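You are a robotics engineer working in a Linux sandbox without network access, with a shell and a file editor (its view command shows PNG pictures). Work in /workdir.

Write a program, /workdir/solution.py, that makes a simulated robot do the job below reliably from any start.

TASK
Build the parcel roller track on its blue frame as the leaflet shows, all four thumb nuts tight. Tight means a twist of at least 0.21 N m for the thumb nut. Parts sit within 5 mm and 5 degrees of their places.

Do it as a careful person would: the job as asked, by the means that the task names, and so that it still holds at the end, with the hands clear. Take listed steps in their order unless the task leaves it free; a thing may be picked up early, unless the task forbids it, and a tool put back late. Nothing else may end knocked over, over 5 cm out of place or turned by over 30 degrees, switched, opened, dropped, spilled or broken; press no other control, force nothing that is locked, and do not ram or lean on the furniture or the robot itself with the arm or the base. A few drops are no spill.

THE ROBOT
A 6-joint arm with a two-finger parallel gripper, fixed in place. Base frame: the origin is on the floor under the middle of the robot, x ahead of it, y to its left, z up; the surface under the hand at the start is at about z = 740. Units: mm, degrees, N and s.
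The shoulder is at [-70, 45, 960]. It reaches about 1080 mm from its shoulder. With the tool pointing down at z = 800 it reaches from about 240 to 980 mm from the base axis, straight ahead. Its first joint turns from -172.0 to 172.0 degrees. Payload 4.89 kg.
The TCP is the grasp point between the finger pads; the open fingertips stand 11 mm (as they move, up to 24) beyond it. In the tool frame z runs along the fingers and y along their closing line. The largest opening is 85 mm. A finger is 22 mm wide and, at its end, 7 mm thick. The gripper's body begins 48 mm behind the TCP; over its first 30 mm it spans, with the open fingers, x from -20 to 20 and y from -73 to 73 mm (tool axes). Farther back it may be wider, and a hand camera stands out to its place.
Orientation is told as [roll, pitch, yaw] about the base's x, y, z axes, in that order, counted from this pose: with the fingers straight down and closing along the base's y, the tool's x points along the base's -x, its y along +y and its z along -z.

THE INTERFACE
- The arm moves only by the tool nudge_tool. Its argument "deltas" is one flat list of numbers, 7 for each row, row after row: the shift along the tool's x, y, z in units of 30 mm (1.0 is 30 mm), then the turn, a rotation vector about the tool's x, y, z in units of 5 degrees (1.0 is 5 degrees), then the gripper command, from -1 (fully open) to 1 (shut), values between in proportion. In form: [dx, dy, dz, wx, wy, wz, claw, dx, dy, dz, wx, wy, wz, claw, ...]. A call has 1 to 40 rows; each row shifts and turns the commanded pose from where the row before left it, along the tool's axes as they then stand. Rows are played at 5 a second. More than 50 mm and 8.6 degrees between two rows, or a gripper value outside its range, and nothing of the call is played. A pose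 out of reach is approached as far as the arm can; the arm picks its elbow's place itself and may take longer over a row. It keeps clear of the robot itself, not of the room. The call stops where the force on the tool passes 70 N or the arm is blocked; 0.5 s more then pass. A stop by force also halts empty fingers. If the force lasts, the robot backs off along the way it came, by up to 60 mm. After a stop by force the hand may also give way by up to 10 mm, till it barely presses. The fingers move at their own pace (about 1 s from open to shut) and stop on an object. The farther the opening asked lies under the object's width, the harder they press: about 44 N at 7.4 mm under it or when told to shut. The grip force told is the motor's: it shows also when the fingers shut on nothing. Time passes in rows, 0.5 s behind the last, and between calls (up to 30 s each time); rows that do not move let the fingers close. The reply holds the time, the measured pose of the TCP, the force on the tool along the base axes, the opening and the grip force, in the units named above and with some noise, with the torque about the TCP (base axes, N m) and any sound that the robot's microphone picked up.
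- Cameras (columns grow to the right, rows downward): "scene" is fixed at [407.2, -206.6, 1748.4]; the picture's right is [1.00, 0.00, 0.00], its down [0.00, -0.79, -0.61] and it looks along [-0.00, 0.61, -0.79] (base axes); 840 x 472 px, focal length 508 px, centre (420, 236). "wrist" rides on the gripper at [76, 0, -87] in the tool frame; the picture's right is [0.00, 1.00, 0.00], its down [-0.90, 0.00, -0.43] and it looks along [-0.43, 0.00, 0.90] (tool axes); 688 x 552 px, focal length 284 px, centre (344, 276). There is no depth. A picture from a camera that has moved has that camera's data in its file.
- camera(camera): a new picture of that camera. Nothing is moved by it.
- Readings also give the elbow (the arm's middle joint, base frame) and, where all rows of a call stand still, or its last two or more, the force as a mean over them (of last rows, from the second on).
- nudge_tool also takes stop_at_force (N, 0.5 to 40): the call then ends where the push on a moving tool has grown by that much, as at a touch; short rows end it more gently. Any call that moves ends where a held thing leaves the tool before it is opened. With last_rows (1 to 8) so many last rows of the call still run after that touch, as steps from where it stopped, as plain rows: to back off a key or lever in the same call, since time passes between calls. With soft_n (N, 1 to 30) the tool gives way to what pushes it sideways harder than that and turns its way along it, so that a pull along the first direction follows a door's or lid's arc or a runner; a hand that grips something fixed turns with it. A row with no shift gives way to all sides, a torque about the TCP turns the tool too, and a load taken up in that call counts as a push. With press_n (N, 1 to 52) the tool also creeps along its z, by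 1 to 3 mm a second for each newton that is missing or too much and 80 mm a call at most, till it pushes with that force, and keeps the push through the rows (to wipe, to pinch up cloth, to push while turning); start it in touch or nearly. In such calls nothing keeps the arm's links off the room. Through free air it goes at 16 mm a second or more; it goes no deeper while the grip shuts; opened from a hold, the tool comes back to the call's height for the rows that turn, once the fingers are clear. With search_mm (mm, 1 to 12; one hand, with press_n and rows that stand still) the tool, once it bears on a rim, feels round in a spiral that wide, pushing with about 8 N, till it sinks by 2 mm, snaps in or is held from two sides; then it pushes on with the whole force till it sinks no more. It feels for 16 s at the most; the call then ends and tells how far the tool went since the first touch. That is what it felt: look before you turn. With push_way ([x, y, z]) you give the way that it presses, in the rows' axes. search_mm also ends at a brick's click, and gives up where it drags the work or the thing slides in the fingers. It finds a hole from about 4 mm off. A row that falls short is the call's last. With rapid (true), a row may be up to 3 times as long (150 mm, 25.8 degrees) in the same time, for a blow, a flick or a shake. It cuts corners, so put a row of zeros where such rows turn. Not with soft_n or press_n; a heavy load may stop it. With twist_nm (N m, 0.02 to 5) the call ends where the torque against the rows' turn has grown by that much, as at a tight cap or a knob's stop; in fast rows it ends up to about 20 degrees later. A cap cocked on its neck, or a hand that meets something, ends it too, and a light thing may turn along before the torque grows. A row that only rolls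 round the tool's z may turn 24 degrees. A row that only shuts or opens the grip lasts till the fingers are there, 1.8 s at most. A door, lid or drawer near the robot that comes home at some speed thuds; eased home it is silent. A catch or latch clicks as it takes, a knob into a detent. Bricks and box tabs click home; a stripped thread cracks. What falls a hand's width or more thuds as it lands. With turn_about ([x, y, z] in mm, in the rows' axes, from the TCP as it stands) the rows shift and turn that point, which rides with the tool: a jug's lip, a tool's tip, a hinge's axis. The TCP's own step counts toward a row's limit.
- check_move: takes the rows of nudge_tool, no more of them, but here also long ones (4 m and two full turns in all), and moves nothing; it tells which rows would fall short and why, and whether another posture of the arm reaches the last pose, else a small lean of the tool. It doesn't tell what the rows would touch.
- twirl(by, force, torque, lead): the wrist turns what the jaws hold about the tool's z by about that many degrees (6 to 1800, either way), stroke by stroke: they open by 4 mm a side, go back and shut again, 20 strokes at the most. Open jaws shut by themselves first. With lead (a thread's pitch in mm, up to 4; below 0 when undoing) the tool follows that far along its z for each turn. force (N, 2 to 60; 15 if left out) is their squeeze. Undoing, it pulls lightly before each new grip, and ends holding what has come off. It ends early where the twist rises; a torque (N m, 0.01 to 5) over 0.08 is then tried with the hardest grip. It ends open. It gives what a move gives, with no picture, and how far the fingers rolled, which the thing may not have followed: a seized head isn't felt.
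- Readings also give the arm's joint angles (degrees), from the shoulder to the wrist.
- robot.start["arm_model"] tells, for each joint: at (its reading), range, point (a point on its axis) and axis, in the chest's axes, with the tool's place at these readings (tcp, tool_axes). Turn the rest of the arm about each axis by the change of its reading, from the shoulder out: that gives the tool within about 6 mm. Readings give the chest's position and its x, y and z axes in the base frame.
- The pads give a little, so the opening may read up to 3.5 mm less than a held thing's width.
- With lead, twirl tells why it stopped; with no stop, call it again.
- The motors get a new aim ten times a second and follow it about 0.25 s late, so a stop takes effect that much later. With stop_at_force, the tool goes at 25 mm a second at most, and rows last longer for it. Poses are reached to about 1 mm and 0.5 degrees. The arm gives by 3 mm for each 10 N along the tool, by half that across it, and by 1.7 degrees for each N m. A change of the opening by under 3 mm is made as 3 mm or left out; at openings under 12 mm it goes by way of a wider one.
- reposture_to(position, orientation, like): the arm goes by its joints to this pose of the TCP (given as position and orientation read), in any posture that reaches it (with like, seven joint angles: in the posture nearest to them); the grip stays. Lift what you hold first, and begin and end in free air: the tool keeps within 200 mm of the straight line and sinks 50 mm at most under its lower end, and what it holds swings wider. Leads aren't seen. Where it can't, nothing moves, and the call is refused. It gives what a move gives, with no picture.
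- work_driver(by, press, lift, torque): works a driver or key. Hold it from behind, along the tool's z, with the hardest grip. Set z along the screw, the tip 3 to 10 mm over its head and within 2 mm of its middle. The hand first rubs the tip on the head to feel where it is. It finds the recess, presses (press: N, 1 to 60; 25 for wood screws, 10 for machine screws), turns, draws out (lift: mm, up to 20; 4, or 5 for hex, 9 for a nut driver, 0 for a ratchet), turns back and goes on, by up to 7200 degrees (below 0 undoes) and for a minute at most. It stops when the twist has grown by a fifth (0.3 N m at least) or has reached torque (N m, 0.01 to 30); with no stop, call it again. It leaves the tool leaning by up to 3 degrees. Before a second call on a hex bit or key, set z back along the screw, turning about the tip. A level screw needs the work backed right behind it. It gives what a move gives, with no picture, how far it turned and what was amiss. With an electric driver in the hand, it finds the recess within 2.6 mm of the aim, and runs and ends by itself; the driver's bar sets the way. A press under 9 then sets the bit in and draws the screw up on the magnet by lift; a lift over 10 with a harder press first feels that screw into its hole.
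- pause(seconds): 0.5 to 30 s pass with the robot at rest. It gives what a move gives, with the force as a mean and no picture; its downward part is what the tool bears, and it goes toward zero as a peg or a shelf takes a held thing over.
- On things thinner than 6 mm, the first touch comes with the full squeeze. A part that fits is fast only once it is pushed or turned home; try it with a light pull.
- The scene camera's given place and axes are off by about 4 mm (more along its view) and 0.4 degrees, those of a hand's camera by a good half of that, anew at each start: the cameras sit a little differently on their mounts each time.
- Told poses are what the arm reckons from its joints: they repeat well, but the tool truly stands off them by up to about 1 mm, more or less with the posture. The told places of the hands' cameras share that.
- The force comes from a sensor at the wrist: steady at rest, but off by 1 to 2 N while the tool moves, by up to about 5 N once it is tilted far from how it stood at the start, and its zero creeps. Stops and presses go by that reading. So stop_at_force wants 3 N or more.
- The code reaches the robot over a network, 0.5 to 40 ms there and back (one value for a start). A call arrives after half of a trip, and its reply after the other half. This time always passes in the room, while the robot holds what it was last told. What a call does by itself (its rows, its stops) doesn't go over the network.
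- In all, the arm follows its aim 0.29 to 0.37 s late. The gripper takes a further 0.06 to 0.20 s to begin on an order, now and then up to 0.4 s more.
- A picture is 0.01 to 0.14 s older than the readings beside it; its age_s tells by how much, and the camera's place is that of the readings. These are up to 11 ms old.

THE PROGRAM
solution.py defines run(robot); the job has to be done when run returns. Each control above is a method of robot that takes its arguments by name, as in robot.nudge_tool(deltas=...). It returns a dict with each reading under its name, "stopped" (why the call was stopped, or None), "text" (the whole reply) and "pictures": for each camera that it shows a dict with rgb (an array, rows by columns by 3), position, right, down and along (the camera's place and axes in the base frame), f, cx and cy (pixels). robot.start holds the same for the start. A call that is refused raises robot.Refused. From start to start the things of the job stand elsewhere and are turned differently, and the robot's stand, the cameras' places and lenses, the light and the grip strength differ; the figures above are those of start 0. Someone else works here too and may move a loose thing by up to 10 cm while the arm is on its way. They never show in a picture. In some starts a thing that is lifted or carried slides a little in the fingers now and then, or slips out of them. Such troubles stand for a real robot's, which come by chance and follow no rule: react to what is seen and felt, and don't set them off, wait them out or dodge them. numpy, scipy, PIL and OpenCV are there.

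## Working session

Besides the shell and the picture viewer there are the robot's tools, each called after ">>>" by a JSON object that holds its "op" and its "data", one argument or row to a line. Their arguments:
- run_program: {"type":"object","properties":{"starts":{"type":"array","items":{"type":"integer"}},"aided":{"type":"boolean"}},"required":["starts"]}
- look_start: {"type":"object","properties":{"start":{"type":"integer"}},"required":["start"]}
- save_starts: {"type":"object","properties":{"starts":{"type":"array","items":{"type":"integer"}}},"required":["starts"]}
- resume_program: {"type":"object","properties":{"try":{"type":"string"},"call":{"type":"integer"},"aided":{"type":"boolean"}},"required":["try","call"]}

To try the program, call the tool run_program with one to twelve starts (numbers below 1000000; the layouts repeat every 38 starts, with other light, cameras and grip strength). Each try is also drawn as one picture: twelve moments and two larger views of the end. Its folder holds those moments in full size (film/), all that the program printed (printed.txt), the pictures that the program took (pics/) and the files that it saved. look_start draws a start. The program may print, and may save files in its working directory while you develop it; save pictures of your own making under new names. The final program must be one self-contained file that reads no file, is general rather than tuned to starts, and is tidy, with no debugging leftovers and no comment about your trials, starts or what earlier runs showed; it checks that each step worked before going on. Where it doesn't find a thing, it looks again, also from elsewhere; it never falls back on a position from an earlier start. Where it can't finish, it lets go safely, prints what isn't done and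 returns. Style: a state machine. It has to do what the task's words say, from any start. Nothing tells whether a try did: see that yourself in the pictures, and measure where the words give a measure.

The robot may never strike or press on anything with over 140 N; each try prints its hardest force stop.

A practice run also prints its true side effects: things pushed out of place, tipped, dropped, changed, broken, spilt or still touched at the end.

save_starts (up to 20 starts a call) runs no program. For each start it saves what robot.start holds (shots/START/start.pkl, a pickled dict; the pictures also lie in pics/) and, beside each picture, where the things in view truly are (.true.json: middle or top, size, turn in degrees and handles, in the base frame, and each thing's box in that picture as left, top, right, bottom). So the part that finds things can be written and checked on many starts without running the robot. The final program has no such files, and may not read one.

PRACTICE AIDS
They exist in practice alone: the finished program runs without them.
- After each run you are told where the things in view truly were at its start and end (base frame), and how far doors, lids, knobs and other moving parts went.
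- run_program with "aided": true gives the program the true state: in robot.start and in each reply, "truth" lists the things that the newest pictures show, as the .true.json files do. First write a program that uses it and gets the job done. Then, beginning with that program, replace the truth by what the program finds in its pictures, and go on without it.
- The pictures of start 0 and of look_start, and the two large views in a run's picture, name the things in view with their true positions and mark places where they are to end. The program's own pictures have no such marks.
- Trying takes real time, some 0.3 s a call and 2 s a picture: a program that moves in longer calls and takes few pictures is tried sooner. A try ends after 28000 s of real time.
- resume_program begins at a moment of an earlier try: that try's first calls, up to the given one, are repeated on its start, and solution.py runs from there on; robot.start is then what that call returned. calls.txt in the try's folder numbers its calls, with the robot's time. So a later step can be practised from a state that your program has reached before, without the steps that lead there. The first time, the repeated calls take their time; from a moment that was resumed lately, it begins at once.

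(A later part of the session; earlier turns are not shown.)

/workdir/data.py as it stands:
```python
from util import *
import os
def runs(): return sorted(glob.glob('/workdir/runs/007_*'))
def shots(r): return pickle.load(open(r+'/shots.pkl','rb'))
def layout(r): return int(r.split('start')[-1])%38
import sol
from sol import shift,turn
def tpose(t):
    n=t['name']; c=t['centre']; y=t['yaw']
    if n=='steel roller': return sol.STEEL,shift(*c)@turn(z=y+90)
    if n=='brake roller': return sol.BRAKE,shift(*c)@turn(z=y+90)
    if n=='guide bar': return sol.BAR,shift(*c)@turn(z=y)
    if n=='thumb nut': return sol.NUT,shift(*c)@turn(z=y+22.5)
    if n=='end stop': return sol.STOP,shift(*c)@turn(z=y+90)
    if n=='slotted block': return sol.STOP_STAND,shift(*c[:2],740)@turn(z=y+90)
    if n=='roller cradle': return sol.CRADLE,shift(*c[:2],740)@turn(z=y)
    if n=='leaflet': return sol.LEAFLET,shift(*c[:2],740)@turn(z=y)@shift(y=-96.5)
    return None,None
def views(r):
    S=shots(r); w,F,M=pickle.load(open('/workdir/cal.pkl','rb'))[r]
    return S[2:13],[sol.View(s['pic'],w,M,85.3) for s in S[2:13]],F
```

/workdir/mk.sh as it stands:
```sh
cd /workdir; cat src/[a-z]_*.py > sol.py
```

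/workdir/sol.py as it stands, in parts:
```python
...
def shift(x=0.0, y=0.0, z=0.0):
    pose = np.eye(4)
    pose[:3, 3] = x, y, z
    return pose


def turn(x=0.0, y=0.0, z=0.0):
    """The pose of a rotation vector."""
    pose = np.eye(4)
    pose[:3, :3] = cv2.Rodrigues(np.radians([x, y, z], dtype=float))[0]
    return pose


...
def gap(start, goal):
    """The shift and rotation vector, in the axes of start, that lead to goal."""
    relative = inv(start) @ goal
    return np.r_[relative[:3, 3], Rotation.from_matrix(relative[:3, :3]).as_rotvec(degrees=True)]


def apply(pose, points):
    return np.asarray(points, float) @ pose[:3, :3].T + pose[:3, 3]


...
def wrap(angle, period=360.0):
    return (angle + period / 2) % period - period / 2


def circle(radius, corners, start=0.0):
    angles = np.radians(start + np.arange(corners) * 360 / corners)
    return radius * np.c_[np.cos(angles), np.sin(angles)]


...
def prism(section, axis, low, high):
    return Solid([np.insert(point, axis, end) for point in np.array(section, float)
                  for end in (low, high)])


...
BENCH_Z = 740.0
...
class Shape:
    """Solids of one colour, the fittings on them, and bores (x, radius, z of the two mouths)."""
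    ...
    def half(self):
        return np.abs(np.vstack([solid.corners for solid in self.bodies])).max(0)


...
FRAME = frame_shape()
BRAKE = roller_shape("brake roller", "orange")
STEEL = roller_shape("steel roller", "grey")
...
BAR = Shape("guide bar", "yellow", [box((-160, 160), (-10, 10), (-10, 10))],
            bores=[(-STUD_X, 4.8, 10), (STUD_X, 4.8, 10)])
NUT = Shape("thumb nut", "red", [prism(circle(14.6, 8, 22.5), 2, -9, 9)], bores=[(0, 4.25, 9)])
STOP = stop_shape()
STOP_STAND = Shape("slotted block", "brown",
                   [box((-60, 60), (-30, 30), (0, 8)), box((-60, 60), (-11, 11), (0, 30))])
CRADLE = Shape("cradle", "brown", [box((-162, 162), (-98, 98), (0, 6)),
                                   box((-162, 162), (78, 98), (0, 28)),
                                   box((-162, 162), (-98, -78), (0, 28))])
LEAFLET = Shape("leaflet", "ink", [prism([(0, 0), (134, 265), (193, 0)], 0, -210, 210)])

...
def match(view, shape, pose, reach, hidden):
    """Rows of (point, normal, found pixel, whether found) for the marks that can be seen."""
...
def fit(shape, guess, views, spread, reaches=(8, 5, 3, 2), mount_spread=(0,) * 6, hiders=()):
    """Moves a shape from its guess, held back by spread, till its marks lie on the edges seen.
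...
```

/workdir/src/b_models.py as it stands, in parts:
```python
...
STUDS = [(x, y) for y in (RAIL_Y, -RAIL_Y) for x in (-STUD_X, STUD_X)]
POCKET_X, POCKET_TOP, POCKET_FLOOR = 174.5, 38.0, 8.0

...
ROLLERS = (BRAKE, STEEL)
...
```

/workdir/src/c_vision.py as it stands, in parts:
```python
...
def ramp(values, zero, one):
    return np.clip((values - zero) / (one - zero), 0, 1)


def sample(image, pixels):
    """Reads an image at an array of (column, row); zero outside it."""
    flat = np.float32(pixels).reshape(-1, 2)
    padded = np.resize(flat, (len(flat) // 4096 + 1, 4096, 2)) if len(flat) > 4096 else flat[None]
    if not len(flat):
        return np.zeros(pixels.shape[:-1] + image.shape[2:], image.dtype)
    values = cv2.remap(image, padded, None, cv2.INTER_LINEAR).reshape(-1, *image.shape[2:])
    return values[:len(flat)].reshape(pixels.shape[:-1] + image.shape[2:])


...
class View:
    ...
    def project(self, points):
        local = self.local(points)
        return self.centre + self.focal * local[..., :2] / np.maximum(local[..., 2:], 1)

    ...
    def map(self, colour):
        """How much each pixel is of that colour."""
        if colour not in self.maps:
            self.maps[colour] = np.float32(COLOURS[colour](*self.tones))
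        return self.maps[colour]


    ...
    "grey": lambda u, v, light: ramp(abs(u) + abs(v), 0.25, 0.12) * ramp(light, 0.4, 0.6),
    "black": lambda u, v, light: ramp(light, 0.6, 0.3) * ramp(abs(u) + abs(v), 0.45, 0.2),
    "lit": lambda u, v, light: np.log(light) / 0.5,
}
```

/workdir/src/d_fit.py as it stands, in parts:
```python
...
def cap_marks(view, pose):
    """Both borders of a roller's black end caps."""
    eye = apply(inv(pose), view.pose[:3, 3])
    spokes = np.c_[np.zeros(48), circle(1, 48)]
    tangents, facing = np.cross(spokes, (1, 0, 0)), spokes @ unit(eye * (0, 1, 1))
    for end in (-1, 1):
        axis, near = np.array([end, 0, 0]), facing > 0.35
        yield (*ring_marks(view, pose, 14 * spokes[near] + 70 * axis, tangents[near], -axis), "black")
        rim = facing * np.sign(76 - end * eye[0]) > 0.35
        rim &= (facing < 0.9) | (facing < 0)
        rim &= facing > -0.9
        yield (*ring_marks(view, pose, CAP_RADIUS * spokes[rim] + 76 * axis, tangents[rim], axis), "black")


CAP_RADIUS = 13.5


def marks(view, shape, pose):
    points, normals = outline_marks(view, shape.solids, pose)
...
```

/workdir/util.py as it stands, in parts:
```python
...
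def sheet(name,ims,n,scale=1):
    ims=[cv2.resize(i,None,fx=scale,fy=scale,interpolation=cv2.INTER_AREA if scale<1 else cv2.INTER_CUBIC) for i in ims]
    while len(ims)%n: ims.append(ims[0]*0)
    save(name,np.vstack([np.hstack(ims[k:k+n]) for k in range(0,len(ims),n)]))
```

View /workdir/v/s.png

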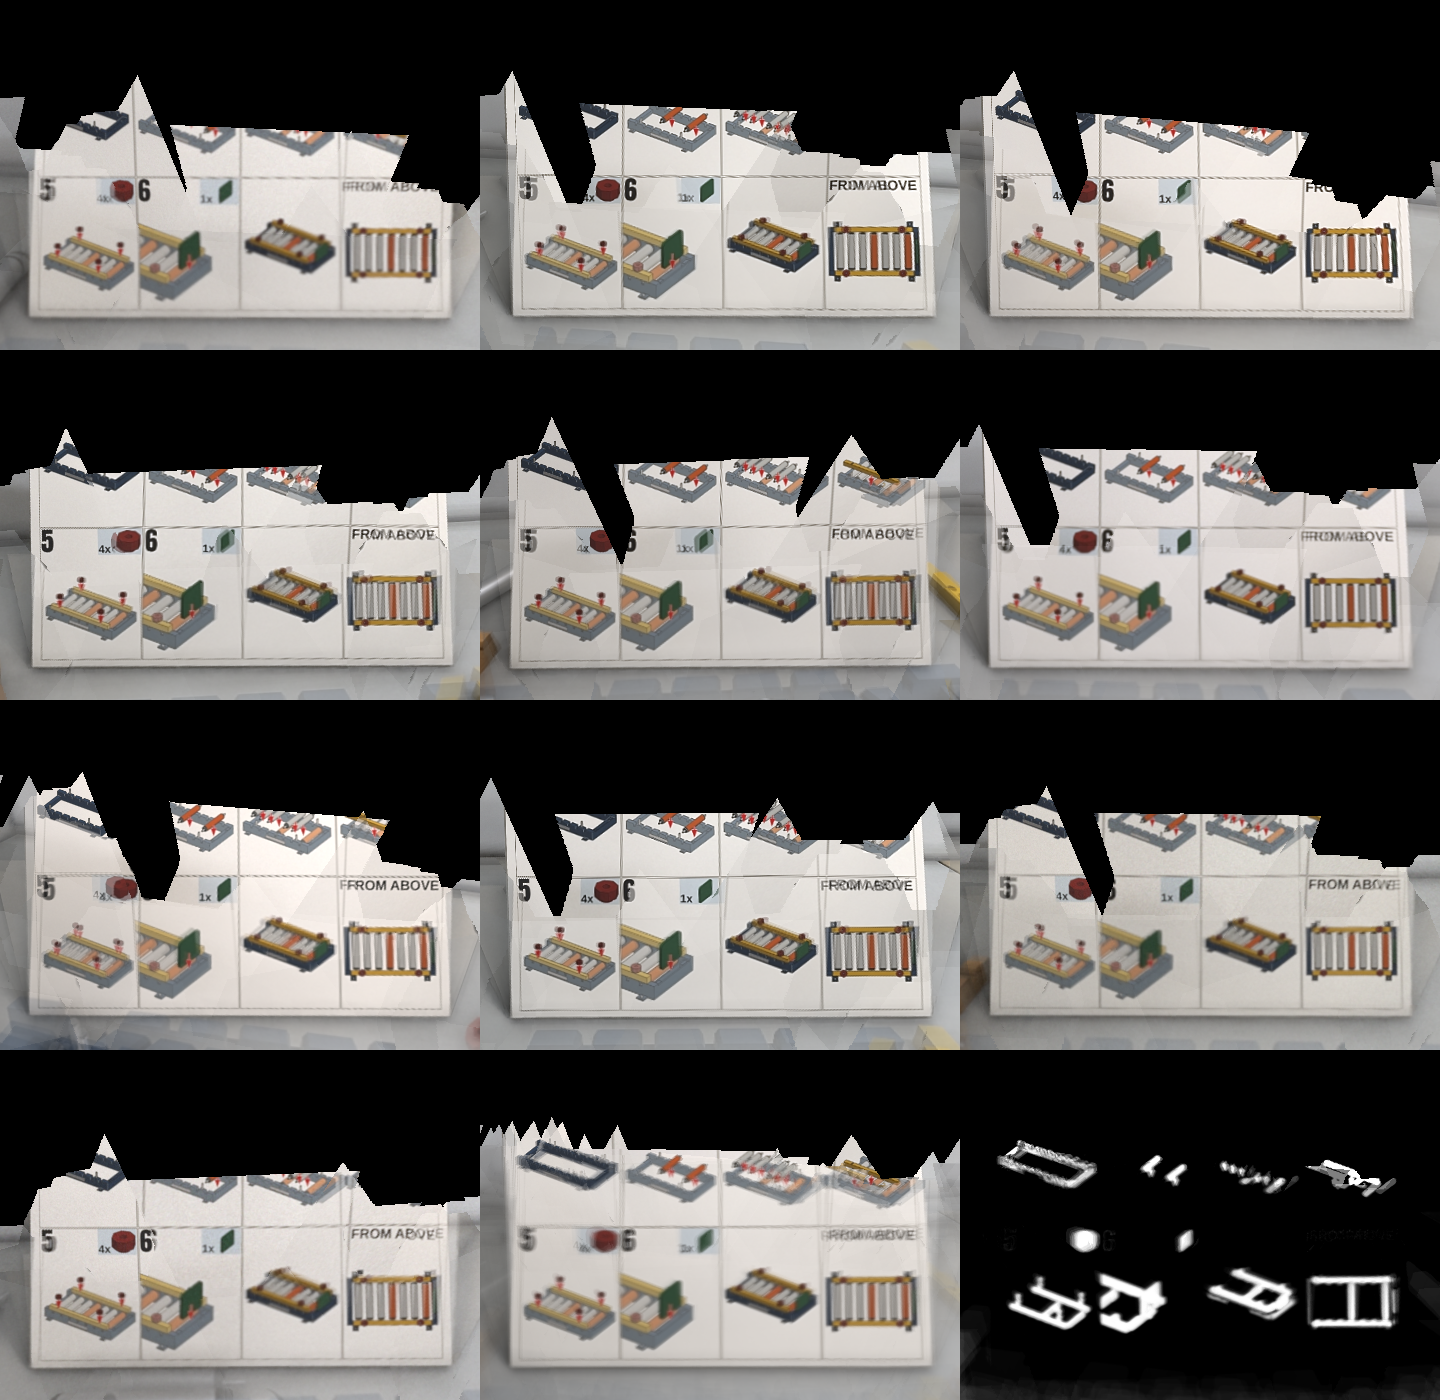

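```bash
cd /workdir; python3 - <<'E'
s=open('src/c_vision.py').read()
s=s.replace('''    "black": lambda u, v, light: ramp(light, 0.6, 0.3) * ramp(abs(u) + abs(v), 0.45, 0.2),
''','''    "black": lambda u, v, light: (np.maximum(ramp(light, 0.5, 0.25), ramp(dip(light), 0.85, 0.5))
                                  * ramp(abs(u) + abs(v), 0.5, 0.25)),
    "ink": lambda u, v, light: ramp(abs(u) + abs(v), 0.12, 0.25),
''')
s=s.replace('''def sample(''','''def dip(light):
    """The brightness relative to what lies round a thin dark line."""
    return light / cv2.morphologyEx(light, cv2.MORPH_CLOSE, np.ones((9, 9)))


def sample(''')
open('src/c_vision.py','w').write(s)
s=open('src/b_models.py').read()
s=s.replace('''LEAFLET = Shape("leaflet", "ink", [prism([(0, 0), (134, 265), (193, 0)], 0, -210, 210)])''','''LEAFLET = Shape("leaflet", "lit", [prism([(0, 2), (132, 265), (135, 263), (3, 0)], 0, -210, 210)],
                [prism([(0, 0), (134, 265), (193, 0)], 0, -210, 210)])''')
open('src/b_models.py','w').write(s)
E
cat > src/e_search.py <<'E'


# ------------------------------------------------------------------------------------ search
# Pictures are laid flat on a level over the bench. A template scores each place and heading from
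# mean(colour, length, width, x, y), the share of a colour in a rectangle of the shape's own axes.

CELL = 3.0


def frame_template(mean):
    sides = [mean("blue", 350, 20, 0, y) - mean("blue", 350, 15, 0, 1.5 * y) for y in (-88, 88)]
    ends = [mean("blue", 20, 170, x) - mean("blue", 15, 170, 1.25 * x) for x in (-175, 175)]
    return (2 * sum(sides) + sum(ends)) / 6


def roller_template(colour):
    def template(mean):
        caps = np.minimum(mean("black", 15, 21, -73), mean("black", 15, 21, 73))
        return np.sqrt(abs(caps)) * (mean(colour, 117, 15) - 2 * mean("black", 111, 9))
    return template


def bar_template(mean):
    body = np.min([mean("yellow", 78, 15, x) for x in (-120, -40, 40, 120)], axis=0)
    ends = mean("yellow", 15, 15, -168) + mean("yellow", 15, 15, 168)
    sides = mean("yellow", 300, 9, 0, -18) + mean("yellow", 300, 9, 0, 18)
    return body - 0.3 * ends - 0.2 * sides


def nut_template(mean):
    return mean("red", 27, 27) - mean("red", 63, 63)


def stop_template(mean):
    return np.sqrt(abs(mean("green", 99, 9) * mean("green", 9, 9))) - 0.5 * mean("green", 135, 33)


def stand_template(mean):
    sides = np.minimum(mean("brown", 117, 15, 0, -21), mean("brown", 117, 15, 0, 21))
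    return sides - mean("brown", 170, 110) + mean("green", 99, 9) * 0.2


def cradle_template(mean):
    rails = [mean("brown", 321, 15, 0, y) - mean("brown", 321, 15, 0, 1.3 * y) for y in (-88, 88)]
    ends = [mean("brown", 15, 190, x) - mean("brown", 15, 190, 1.16 * x) for x in (-153, 153)]
    return (sum(rails) + sum(ends)) / 4


def leaflet_template(mean):
    drawings = np.min([mean("ink", 75, 21, x, 30) for x in (-152, -66, 50, 152)], axis=0)
    return drawings - mean("ink", 45, 21, -228, 30) - mean("ink", 45, 21, 228, 30) - mean("ink", 420, 21, 0, -45)


@dataclass
class Search:
    """How a shape is looked for: the level and headings to try, and how it rests on the bench."""
    template: object
    level: float
    headings: range
    least: float
    height: float
    spread: tuple
    each_view: bool = False


SEARCHES = {
    FRAME: Search(frame_template, 25, range(0, 180, 3), 0.3, 0, (20, 20, 0.5, 0.05, 0.05, 3)),
    BRAKE: Search(roller_template("orange"), 24, range(0, 180, 4), 0.15, 18, (8, 8, 5, 0, 2, 4), True),
    STEEL: Search(roller_template("grey"), 24, range(0, 180, 4), 0.15, 18, (8, 8, 5, 0, 2, 4), True),
    BAR: Search(bar_template, 12, range(0, 180, 2), 0.25, 10, (10, 10, 0.3, 0.1, 0.05, 3)),
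    NUT: Search(nut_template, 12, range(1), 0.25, 9, (8, 8, 0.3, 0.1, 0.1, 20), True),
    STOP: Search(stop_template, 70, range(0, 180, 4), 0.2, 50, (10, 10, 0.5, 1, 0.2, 5)),
    STOP_STAND: Search(stand_template, 8, range(0, 180, 4), 0.25, 0, (8, 8, 0.1, 0, 0, 5)),
    CRADLE: Search(cradle_template, 15, range(0, 180, 3), 0.3, 0, (10, 10, 0.1, 0, 0, 3)),
    LEAFLET: Search(leaflet_template, 60, range(0, 360, 3), 0.1, 0, (15, 15, 0.1, 0, 0, 3)),
}


def overhead(views, colour, centre, cells, level):
    """A colour as seen from above on a level, the steepest views counting most."""
    ticks = CELL * np.arange(-cells, cells + 1)
    points = np.dstack(np.broadcast_arrays(centre[0] + ticks, centre[1] + ticks[:, None], BENCH_Z + level))
    total = weights = 0
    for view in views:
        pixels, sight = view.project(points), view.pose[:3, 3] - points
        weight = sample(view.clear, pixels) * (sight[..., 2] / norm(sight, axis=2)) ** 2
        total = total + weight * sample(cv2.GaussianBlur(view.map(colour), (0, 0), 1), pixels)
        weights = weights + weight
    return np.float32(total / np.maximum(weights, 0.15))


def peaks(shape, views, centre, radius):
    """Where the shape's template answers within the radius, as rows of (score, x, y, heading)."""
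    search, cells = SEARCHES[shape], int((radius + norm(shape.half[:2]) + 30) / CELL)
    layer = lru_cache(None)(lambda colour: overhead(views, colour, centre, cells, search.level))
    size, rows = (2 * cells + 1,) * 2, []
    for angle in search.headings:
        spin = cv2.getRotationMatrix2D((cells, cells), angle, 1)
        turned = lru_cache(None)(lambda colour: cv2.warpAffine(layer(colour), spin, size))

        def mean(colour, length, width, x=0, y=0):
            window = int(length / CELL) | 1, int(width / CELL) | 1
            return np.roll(cv2.blur(turned(colour), window), (-round(y / CELL), -round(x / CELL)), (0, 1))

        score = search.template(mean)
        for i, j in np.argwhere((score > search.least) & (score == cv2.dilate(score, np.ones((9, 9))))):
            offset = apply(turn(z=angle), ((j - cells) * CELL, (i - cells) * CELL, 0))[:2]
            if norm(offset) < radius:
                rows.append((score[i, j], *(centre[:2] + offset), angle))
    return rows


def guesses(shape, views, centre, radius):
    """Rough poses of the shape within the radius, the likeliest first."""
    search = SEARCHES[shape]
    if search.each_view and len(views) > 1:
        rows = [row for view in views for row in peaks(shape, [view], view.pose[:2, 3], 380)
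                if norm(row[1:3] - centre[:2]) < radius]
    else:
        rows = peaks(shape, views, centre, radius)
    kept = []
    for score, x, y, angle in sorted(rows, reverse=True):
        pose = shift(x, y, BENCH_Z + search.height) @ turn(z=angle)
        if not any(overlap(shape, pose, other) for _, other in kept):
            kept.append((score, pose))
    return kept


def overlap(shape, pose, other):
    """Whether two poses of a shape are too alike to be two things."""
    offset = apply(inv(other), pose[:3, 3])
    return (abs(offset[:2]) < np.maximum(shape.half[:2] * (0.3, 1), 14)).all()
E
sh mk.sh; cat > t6.py <<'E'
from data import *
from sol import *
import time,sys
np.set_printoptions(suppress=True,precision=2,linewidth=200)
def truths(S):
    T={}
    for s in S:
        for t in s['truth']:
            sh,p=tpose(t)
            if sh and not any(o is sh and norm(q[:3,3]-p[:3,3])<8 for o,q in T.values()): T[len(T)]=(sh,p)
    return list(T.values())
if __name__=='__main__':
  for sh in [STEEL,BRAKE,BAR,NUT,STOP,STOP_STAND,CRADLE,LEAFLET]:
    print(sh.name)
    for r in runs():
        S,V,F=views(r); T=[p for o,p in truths(S) if o is sh]
        t=time.time(); G=guesses(sh,V,apply(F,(0,70,0)),680); t=time.time()-t
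        out=[]
        for sc,p in G[:len(T)+3]:
            d=min((gap(q,p) for q in T),key=lambda d:norm(d[:2]))
            out.append('%.2f'%sc+('(%.0f,%.0f,%.0f)'%(d[0],d[1],wrap(d[5],180) if sh is not NUT else 0) if norm(d[:2])<30 else 'X'))
        print(' ',r[-2:],len(T),len(G),'%.1fs'%t,*out)
E
python3 t6.py
```

```text
steel roller
  42 5 311 4.1s 0.85X 0.74X 0.68X 0.64X 0.63X 0.62X 0.62X 0.59X
  45 5 402 6.4s 0.64(2,-1,1) 0.63(1,-0,1) 0.61(-0,-1,1) 0.61X 0.60X 0.60X 0.59(-4,1,-3) 0.57(1,1,-1)
  46 5 341 4.9s 0.78X 0.70X 0.69X 0.68(-1,-12,1) 0.64(-3,2,-1) 0.64(-2,-1,-1) 0.63(0,-1,0) 0.60X
  48 5 347 5.6s 0.74X 0.73X 0.69X 0.69(2,-10,2) 0.67X 0.64X 0.64X 0.64(-2,-3,1)
  52 5 349 5.8s 0.71X 0.69X 0.66X 0.65X 0.65(1,1,-1) 0.64X 0.64(1,-6,2) 0.64(1,-2,-1)
  54 5 349 5.2s 0.66X 0.61(-3,0,0) 0.60X 0.60X 0.60(-2,2,0) 0.59(-3,0,0) 0.58(1,0,0) 0.54X
  58 5 337 4.9s 0.82X 0.72X 0.70X 0.68X 0.66X 0.63(1,-1,1) 0.63(2,-1,1) 0.62(-3,-0,2)
  66 5 369 5.3s 0.68X 0.67(-0,-1,0) 0.66(-0,-0,0) 0.65(-0,-1,0) 0.64(-0,-3,0) 0.63X 0.62X 0.61X
  72 5 314 4.5s 0.69X 0.65X 0.64X 0.63X 0.62(1,-3,-2) 0.60(1,-2,2) 0.60(3,-4,11) 0.60(0,-1,2)
  75 5 320 4.4s 0.71X 0.69X 0.66X 0.65X 0.62X 0.62(2,-4,1) 0.62X 0.62X
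brake roller
  42 2 6 0.9s 0.53(2,5,-2) 0.44(-1,4,1) 0.24X 0.24(3,-10,18) 0.23(3,19,-11)
  45 2 6 1.0s 0.56(-0,0,-3) 0.55(-1,-1,-3) 0.24X 0.20(-15,-18,-23) 0.19X
  46 2 5 0.8s 0.58(-2,0,-1) 0.55(-3,1,-1) 0.28(-2,15,15) 0.17X 0.15X
  48 2 5 0.9s 0.56(0,3,1) 0.39(-5,2,-2) 0.26(-2,-12,17) 0.17(-5,20,-22) 0.17X
  52 2 6 0.9s 0.55(2,-2,-1) 0.53(3,0,-1) 0.24(0,17,-17) 0.24X 0.22X
  54 2 7 0.9s 0.53(-3,0,0) 0.39(-3,-9,-3) 0.35(3,5,-7) 0.21X 0.20X
  58 2 6 0.9s 0.57(1,-3,1) 0.57(0,-2,1) 0.26(2,14,13) 0.25(-30,-5,-51) 0.22(12,-22,21)
  66 2 5 0.9s 0.61(-2,4,1) 0.53(2,2,-3) 0.51(-4,-11,-7) 0.24(29,-8,5) 0.21(-8,19,25)
  72 2 7 0.8s 0.53(0,1,-2) 0.50(1,0,-2) 0.21(2,15,10) 0.21X 0.19(15,-20,22)
  75 2 4 0.9s 0.54(2,-0,1) 0.54(2,1,1) 0.22(-0,17,21) 0.17X
guide bar
  42 2 4 0.8s 0.80(-1,2,0) 0.79(-0,2,-1) 0.34X 0.33(-20,21,-16)
  45 2 3 0.7s 0.78(0,-1,-1) 0.60(-1,-5,-2) 0.29X
  46 2 2 0.8s 0.77(1,0,1) 0.68(-1,4,1)
  48 2 4 0.8s 0.78(2,-0,1) 0.75(2,-0,0) 0.48(9,19,-13) 0.30X
  52 2 3 0.8s 0.80(-2,-2,0) 0.74(1,-0,0) 0.29X
  54 2 4 0.8s 0.78(0,1,0) 0.75(-0,-2,3) 0.27X 0.26X
  58 2 2 0.9s 0.78(2,2,1) 0.78(1,2,1)
  66 2 2 0.8s 0.78(1,2,0) 0.74(0,1,3)
  72 2 5 0.8s 0.79(2,1,-2) 0.78(1,-1,1) 0.29(-8,-27,-17) 0.27X 0.26X
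  75 2 3 0.8s 0.80(-1,0,1) 0.80(3,2,-1) 0.42(10,24,-17)
thumb nut
  42 4 6 0.1s 0.72(0,0,0) 0.72(-2,0,0) 0.71(-2,-1,0) 0.69(-1,-2,0) 0.55X 0.55X
  45 4 5 0.1s 0.72(3,-2,0) 0.72(-0,4,0) 0.71(-4,-2,0) 0.71(-0,4,0) 0.55X
  46 4 4 0.1s 0.71(0,2,0) 0.70(0,3,0) 0.68(1,3,0) 0.66(1,2,0)
  48 4 4 0.1s 0.72(-0,1,0) 0.71(0,3,0) 0.66(1,-0,0) 0.66(-1,1,0)
  52 4 6 0.1s 0.72(1,1,0) 0.71(-0,-2,0) 0.69(0,0,0) 0.66(-2,1,0) 0.62X 0.36(-13,8,0)
  54 4 5 0.1s 0.73(1,1,0) 0.73(-0,-0,0) 0.72(1,-0,0) 0.68(1,1,0) 0.57X
  58 4 6 0.1s 0.73(2,-0,0) 0.72(-1,-1,0) 0.72(-2,-1,0) 0.70(-1,-3,0) 0.63X 0.58X
  66 4 5 0.1s 0.71(-0,1,0) 0.71(-0,0,0) 0.68(1,-0,0) 0.67(0,1,0) 0.57X
  72 4 4 0.1s 0.73(-4,-0,0) 0.73(0,-0,0) 0.72(-2,0,0) 0.72(-1,1,0)
  75 4 4 0.1s 0.72(-1,0,0) 0.71(0,-1,0) 0.70(-0,-1,0) 0.70(-2,-0,0)
end stop
  42 1 7 0.3s 0.78(3,-1,-1) 0.53(-30,-0,15) 0.48X 0.40(19,1,27)
  45 1 7 0.3s 0.76(3,-3,4) 0.63(-29,-4,16) 0.55X 0.47X
  46 1 9 0.3s 0.74(-3,-0,1) 0.66(12,-0,-7) 0.62(-18,-0,-11) 0.54X
  48 1 8 0.3s 0.80(-3,-1,0) 0.57(-27,-1,12) 0.57X 0.55(19,-1,12)
  52 1 8 0.3s 0.76(-1,-0,2) 0.66(-21,-1,-6) 0.52X 0.48(23,-1,-14)
  54 1 8 0.3s 0.76(-1,-1,-5) 0.71(17,0,-1) 0.64(-24,-0,-9) 0.56X
  58 1 7 0.3s 0.76(2,0,-1) 0.72(-21,-1,-5) 0.55(28,-1,-17) 0.52X
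  66 1 7 0.3s 0.75(-1,-1,-1) 0.59(-27,1,-13) 0.53X 0.48(26,-0,19)
  72 1 9 0.3s 0.78(-4,-2,0) 0.64(-20,-2,16) 0.56(29,-0,20) 0.52X
  75 1 8 0.3s 0.81(-16,-0,4) 0.77(3,-1,0) 0.63X 0.62X
slotted block
  42 1 15 0.5s 0.71(-3,-0,3) 0.48X 0.45X 0.40X
  45 1 13 0.6s 0.49(-3,0,4) 0.47X 0.45X 0.42X
  46 1 15 0.6s 0.49(-3,2,5) 0.48X 0.43X 0.39X
  48 1 11 0.6s 0.70(-0,2,0) 0.44X 0.40X 0.36X
  52 1 17 0.7s 0.75(-1,-0,2) 0.43X 0.41X 0.39X
  54 1 16 0.7s 0.65(-1,1,-1) 0.46X 0.44X 0.42X
  58 1 12 0.6s 0.44X 0.41X 0.40(-1,-3,-1) 0.40X
  66 1 16 0.6s 0.51(-1,2,-1) 0.42X 0.41X 0.40X
  72 1 16 0.6s 0.52(-1,4,0) 0.42X 0.41X 0.40X
  75 1 14 0.6s 0.69(0,2,0) 0.48X 0.42X 0.38X
cradle
  42 1 8 0.6s 0.67(-7,-2,-1) 0.50X 0.44X 0.44X
  45 1 7 0.6s 0.68(-5,-4,1) 0.52X 0.51X 0.41X
  46 1 7 0.6s 0.73(-7,-4,0) 0.54X 0.45X 0.40X
  48 1 5 0.6s 0.63(-4,-4,1) 0.54X 0.49X 0.36X
  52 1 5 0.6s 0.67(-7,-1,0) 0.51X 0.48X 0.40X
  54 1 9 0.6s 0.64(-4,-2,1) 0.52X 0.46X 0.46X
  58 1 8 0.6s 0.69(-5,-3,0) 0.51X 0.47X 0.47X
  66 1 10 0.6s 0.74(-1,-2,1) 0.51X 0.47X 0.47X
  72 1 8 0.6s 0.64(-4,-2,1) 0.47X 0.42X 0.41X
  75 1 6 0.6s 0.67(-4,-3,-1) 0.48X 0.48X 0.47X
leaflet
  42 1 31 1.2s 0.58X 0.47X 0.38X 0.37X
  45 1 30 1.3s 0.58X 0.54X 0.48X 0.44X
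  46 1 33 1.3s 0.61X 0.60X 0.55X 0.48X
  48 1 29 1.3s 0.62X 0.48X 0.47X 0.44X
  52 1 29 1.4s 0.47X 0.45X 0.42X 0.41X
  54 1 30 1.4s 0.53X 0.47X 0.46X 0.45(12,14,6)
  58 1 30 1.3s 0.64X 0.47X 0.45X 0.44X
  66 1 29 1.3s 0.54X 0.53X 0.49X 0.41X
  72 1 31 1.2s 0.53X 0.48X 0.44X 0.42X
  75 1 29 1.3s 0.65X 0.56X 0.47X 0.40X
```

```bash
cd /workdir; python3 - <<'E'
s=open('src/e_search.py').read()
s=s.replace('''        caps = np.minimum(mean("black", 15, 21, -73), mean("black", 15, 21, 73))
        return np.sqrt(abs(caps)) * (mean(colour, 117, 15) - 2 * mean("black", 111, 9))
''','''        caps = np.min([mean("black", 15, 21, x) - 0.5 * mean("black", 15, 69, x) for x in (-73, 73)], axis=0)
        tube = np.min([mean(colour, 39, 15, x) - 2 * mean("black", 39, 9, x) for x in (-39, 0, 39)], axis=0)
        if colour == "grey":
            shading = [mean("lit", 39, 9, x) - mean("lit", 39, 33, x) for x in (-39, 0, 39)]
            tube = tube * ramp(np.min(shading, axis=0), -0.02, 0.15)
        return np.sqrt(np.maximum(caps, 0)) * tube
''')
i=s.index('def stand_template'); j=s.index('def cradle_template')
s=s[:i]+s[j:]
s=s.replace('''    STOP_STAND: Search(stand_template, 8, range(0, 180, 4), 0.25, 0, (8, 8, 0.1, 0, 0, 5)),
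''','')
s=s.replace('''    return drawings - mean("ink", 45, 21, -228, 30) - mean("ink", 45, 21, 228, 30) - mean("ink", 420, 21, 0, -45)
''','''    blanks = [mean("ink", 27, 21, x, 30) for x in (-222, -8, 222)]
    return (drawings - np.max(blanks, axis=0)) * mean("grey", 420, 90, 0, 30) ** 2
''')
open('src/e_search.py','w').write(s)
s=open('src/c_vision.py').read()
s=s.replace('np.log(light) / 0.5','np.log(light) / 0.5')
open('src/c_vision.py','w').write(s)
E
sh mk.sh; sed -i 's/for sh in \[STEEL.*/for sh in [eval(a) for a in sys.argv[1:]]:/' t6.py; python3 t6.py STEEL BRAKE LEAFLET
```

```text
steel roller
  42 5 58 2.1s 0.52(-0,2,-2) 0.52(2,0,2) 0.51(2,1,-2) 0.50(1,0,2) 0.49(-0,1,-3) 0.44X 0.40X 0.39X
  45 5 59 2.3s 0.57(-1,-4,1) 0.53(-4,1,-3) 0.53(-2,1,-3) 0.52(-0,-1,1) 0.52(1,1,-1) 0.38X 0.35X 0.32X
  46 5 62 2.4s 0.59(-1,-12,1) 0.57(0,-1,0) 0.56(-3,-1,-1) 0.56(-2,-1,-1) 0.47(-4,3,0) 0.40X 0.36X 0.35X
  48 5 62 2.6s 0.59(-1,-7,2) 0.57(-2,-2,1) 0.55(-3,-2,1) 0.52(1,2,0) 0.51(4,-0,-2) 0.40X 0.39X 0.35X
  52 5 52 2.7s 0.56(1,1,-1) 0.56(1,-2,-1) 0.56(-2,-6,2) 0.55(2,-2,-1) 0.54(4,10,-6) 0.49(1,5,1) 0.46X 0.43X
  54 5 52 2.7s 0.54(-2,2,0) 0.53(-3,0,0) 0.53(-3,0,0) 0.52(-2,0,0) 0.48X 0.48(2,5,-2) 0.37X 0.36X
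  58 5 44 2.6s 0.56(1,-1,1) 0.55(2,-1,1) 0.55(-0,-0,2) 0.54(-2,-8,2) 0.53(-1,-1,3) 0.40X 0.35(-21,19,-26) 0.34X
  66 5 52 2.4s 0.58(-0,-0,0) 0.57(-0,-1,0) 0.55(-0,-1,0) 0.55(-0,0,0) 0.52(2,-0,-4) 0.46X 0.45X 0.42X
  72 5 53 2.2s 0.52(-1,0,-2) 0.52(0,7,1) 0.52(1,-3,-2) 0.51(3,-4,11) 0.51(-1,-2,-2) 0.46X 0.40X 0.39X
  75 5 55 2.2s 0.54(2,-1,1) 0.54(1,-3,1) 0.52(-0,-0,1) 0.49(-1,6,0) 0.49(0,-7,2) 0.46X 0.36X 0.35X
brake roller
  42 2 2 1.4s 0.48(2,5,-2) 0.40(-1,4,1)
  45 2 2 1.4s 0.50(-2,-4,1) 0.50(-1,-0,1)
  46 2 2 1.3s 0.51(-2,0,-1) 0.50(-3,1,-1)
  48 2 2 1.3s 0.49(0,3,1) 0.35(-5,2,-2)
  52 2 2 1.3s 0.48(2,1,-1) 0.47(-0,0,-1)
  54 2 2 1.3s 0.47(-3,0,0) 0.36(4,3,-3)
  58 2 2 1.4s 0.52(0,-2,1) 0.51(1,-3,1)
  66 2 3 1.3s 0.54(1,4,1) 0.48(4,-2,1) 0.44(-4,-11,-7)
  72 2 2 1.3s 0.47(0,1,-2) 0.44(0,-5,2)
  75 2 2 1.3s 0.47(2,1,1) 0.46(-1,-0,1)
leaflet
  42 1 10 1.9s 0.20(-3,16,5) 0.15X 0.14X 0.14X
  45 1 11 2.0s 0.22(5,-5,-4) 0.17X 0.15X 0.15X
  46 1 10 2.0s 0.21(6,-8,-5) 0.16X 0.16X 0.15X
  48 1 12 2.0s 0.21(-0,-3,-6) 0.14X 0.14X 0.14X
  52 1 16 2.1s 0.19X 0.16X 0.15X 0.15X
  54 1 12 1.8s 0.24(6,14,6) 0.15X 0.15X 0.15X
  58 1 14 1.7s 0.22(3,-3,-5) 0.17X 0.15X 0.15X
  66 1 9 1.8s 0.21(-2,-6,-5) 0.15X 0.15X 0.15X
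  72 1 11 2.0s 0.21(7,-3,-5) 0.15X 0.15X 0.14X
  75 1 6 2.2s 0.21X 0.20(6,-5,-5) 0.15X 0.14X
```

```bash
cd /workdir; cat >> data.py <<'E'
def overlay(v,rgb,sh,pose,reach=2,zoom=3,margin=25,hidden=0):
    rows=sol.match(v,sh,pose,reach,hidden); px=v.project(sol.apply(pose,rows[:,:3]))
    if not len(px): return np.zeros((10,10,3),np.uint8)
    x0,y0=np.maximum(px.min(0)-margin,0).astype(int); x1,y1=(px.max(0)+margin).astype(int)
    im=cv2.resize(rgb[y0:y1,x0:x1],None,fx=zoom,fy=zoom,interpolation=cv2.INTER_CUBIC)
    for p,r in zip(px,rows):
        a=(p-(x0,y0)+.5)*zoom-.5; ok=r[7] and abs((p-r[5:7])@r[3:5])<1
        cv2.circle(im,tuple(np.int32(a*8)),9,(0,255,0) if ok else (255,0,0) if not r[7] else (255,255,0),-1,cv2.LINE_AA,3)
    return im
def pad(ims,w,h):
    out=[]
    for i in ims:
        f=min(1,w/i.shape[1],h/i.shape[0])
        if f<1: i=cv2.resize(i,None,fx=f*.999,fy=f*.999,interpolation=cv2.INTER_AREA)
        o=np.zeros((h,w,3),np.uint8); o[:i.shape[0],:i.shape[1]]=i; out.append(o)
    return out
E
cat > t7.py <<'E'
from t6 import *
ims=[]
for r,sh,k,i in[(0,BRAKE,1,0),(0,BRAKE,0,0),(0,STEEL,7,0),(1,STEEL,6,1),(5,STEEL,7,0),(3,STEEL,5,1)]:
    S,V,F=views(runs()[r]); T=[p for o,p in truths(S) if o is sh]
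    T.sort(key=lambda p:norm(p[:3,3]-V[k].pose[:3,3]))
    if sh is STEEL and k==7: T.sort(key=lambda p:p[2,3])
    f=fit(sh,T[i],V,SEARCHES[sh].spread); print(gap(T[i],f.pose),f.marks,f.agreement)
    ims.append(overlay(V[k],S[k]['pic']['rgb'],sh,f.pose,zoom=3))
sheet('s.png',pad(ims,600,600),3)
E
python3 t7.py
```

```text
[-0.61  0.31 -2.26 -0.   -2.01  0.28] 767 0.6649282920469362
[-0.61  0.31 -2.26 -0.   -2.01  0.28] 767 0.6649282920469362
[ 0.3  -1.31 -1.48 -0.   -3.16  1.09] 577 0.5719237435008665
[-0.55 -0.73 -2.08 -0.    1.7   0.44] 359 0.6016713091922006
[ 0.01 -0.4  -0.75  0.   -1.06  0.93] 491 0.6761710794297352
[-1.37 -1.42 -2.43 -0.    2.44 -0.56] 504 0.6329365079365079
```

View /workdir/v/s.png

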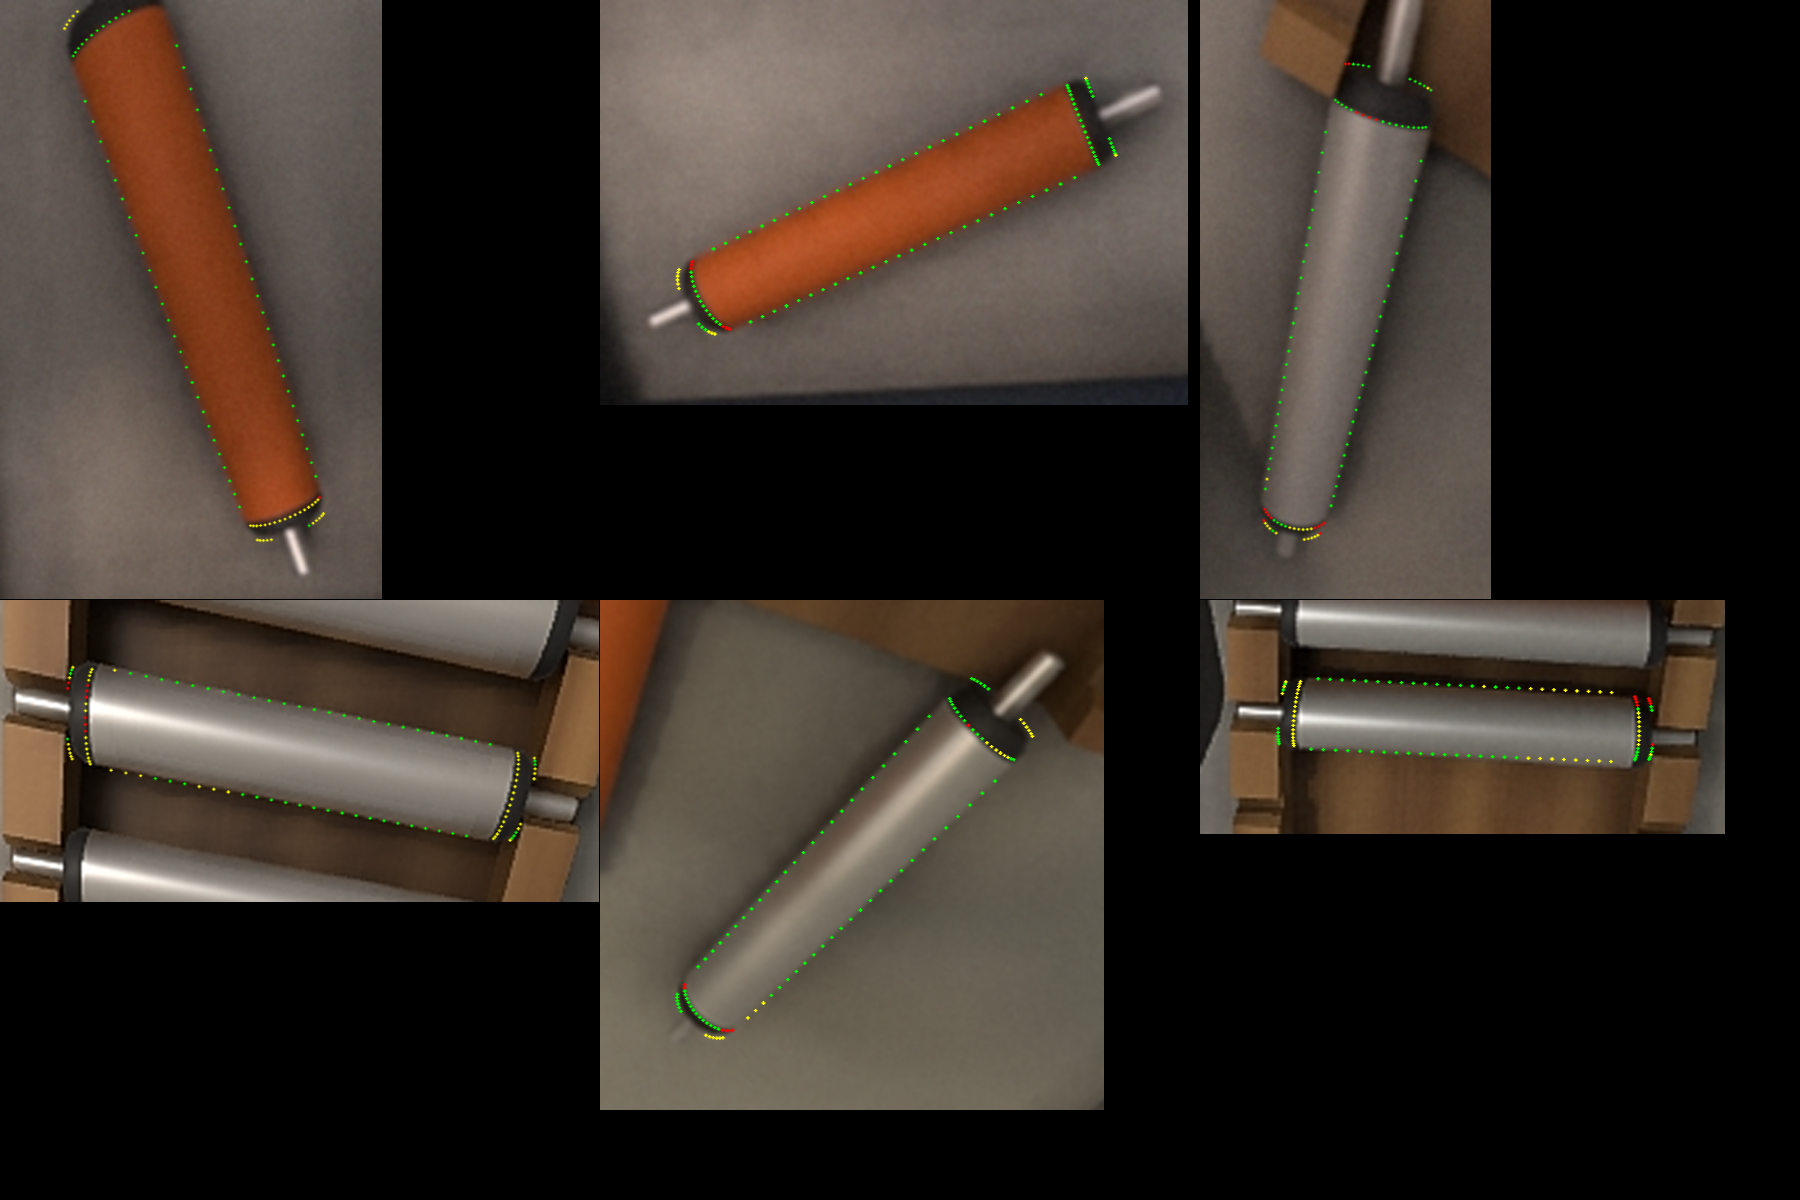

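```bash
cd /workdir; python3 - <<'E'
s=open('src/d_fit.py').read()
s=s.replace('14 * spokes[near] + 70 * axis','14 * spokes[near] + TUBE_END * axis').replace('np.sign(76 - end','np.sign(CAP_END - end').replace('+ 76 * axis','+ CAP_END * axis')
s=s.replace('CAP_RADIUS = 13.5\n\n\n','')
open('src/d_fit.py','w').write(s)
s=open('src/b_models.py').read()
s=s.replace('POCKET_X, POCKET_TOP','TUBE_END, CAP_END, CAP_RADIUS = 69.0, 75.0, 13.5\nPOCKET_X, POCKET_TOP',1)
open('src/b_models.py','w').write(s)
E
sh mk.sh; cat > t8.py <<'E'
from t6 import *
D=[]
for r in runs()[:6]:
    S,V,F=views(r)
    for sh,p in truths(S):
        if sh in ROLLERS: D.append((sh,p,[v for v in V if norm(v.pose[:3,3]-p[:3,3])<400]))
for te,ce,cr in[(70,76,13.5),(69,75,13.5),(68.5,75,13.5),(68,75,13.5),(68,74,13.5),(69,74,13.5),(69,75,12.5),(68.5,75,12.5),(68.5,75,11.5),(68.5,76,12),(68.5,74,13.5)]:
    sol.TUBE_END,sol.CAP_END,sol.CAP_RADIUS=te,ce,cr
    R=[]
    for sh,p,V in D:
        f=fit(sh,p,V,SEARCHES[sh].spread,(4,3,2)); R.append([*gap(p,f.pose)[:3],f.agreement])
    R=np.array(R); print(te,ce,cr,R.mean(0).round(3)*[1,1,1,100],R.std(0))
E
python3 t8.py
```

```text
70 76 13.5 [-0.37 -0.06 -2.27 72.6 ] [0.97 0.99 1.56 0.08]
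69 75 13.5 [-0.28  0.02 -1.44 81.7 ] [0.73 0.91 0.87 0.06]
68.5 75 13.5 [-0.23  0.04 -1.05 82.8 ] [0.76 0.91 0.75 0.06]
68 75 13.5 [-0.22  0.07 -0.49 82.1 ] [0.77 0.9  0.93 0.06]
68 74 13.5 [-0.19  0.08 -0.31 82.6 ] [0.8  0.89 0.82 0.06]
69 74 13.5 [-0.25  0.04 -1.19 79.7 ] [0.74 0.9  0.79 0.06]
69 75 12.5 [-0.25  0.04 -1.22 81.4 ] [0.72 0.9  0.76 0.06]
68.5 75 12.5 [-0.21  0.06 -0.88 83.9 ] [0.75 0.9  0.63 0.06]
68.5 75 11.5 [-0.18  0.08 -0.75 82.8 ] [0.76 0.9  0.55 0.06]
68.5 76 12 [-0.24  0.04 -1.05 84.3 ] [0.77 0.91 0.78 0.06]
68.5 74 13.5 [-0.2   0.07 -0.82 82.3 ] [0.76 0.89 0.6  0.05]
```

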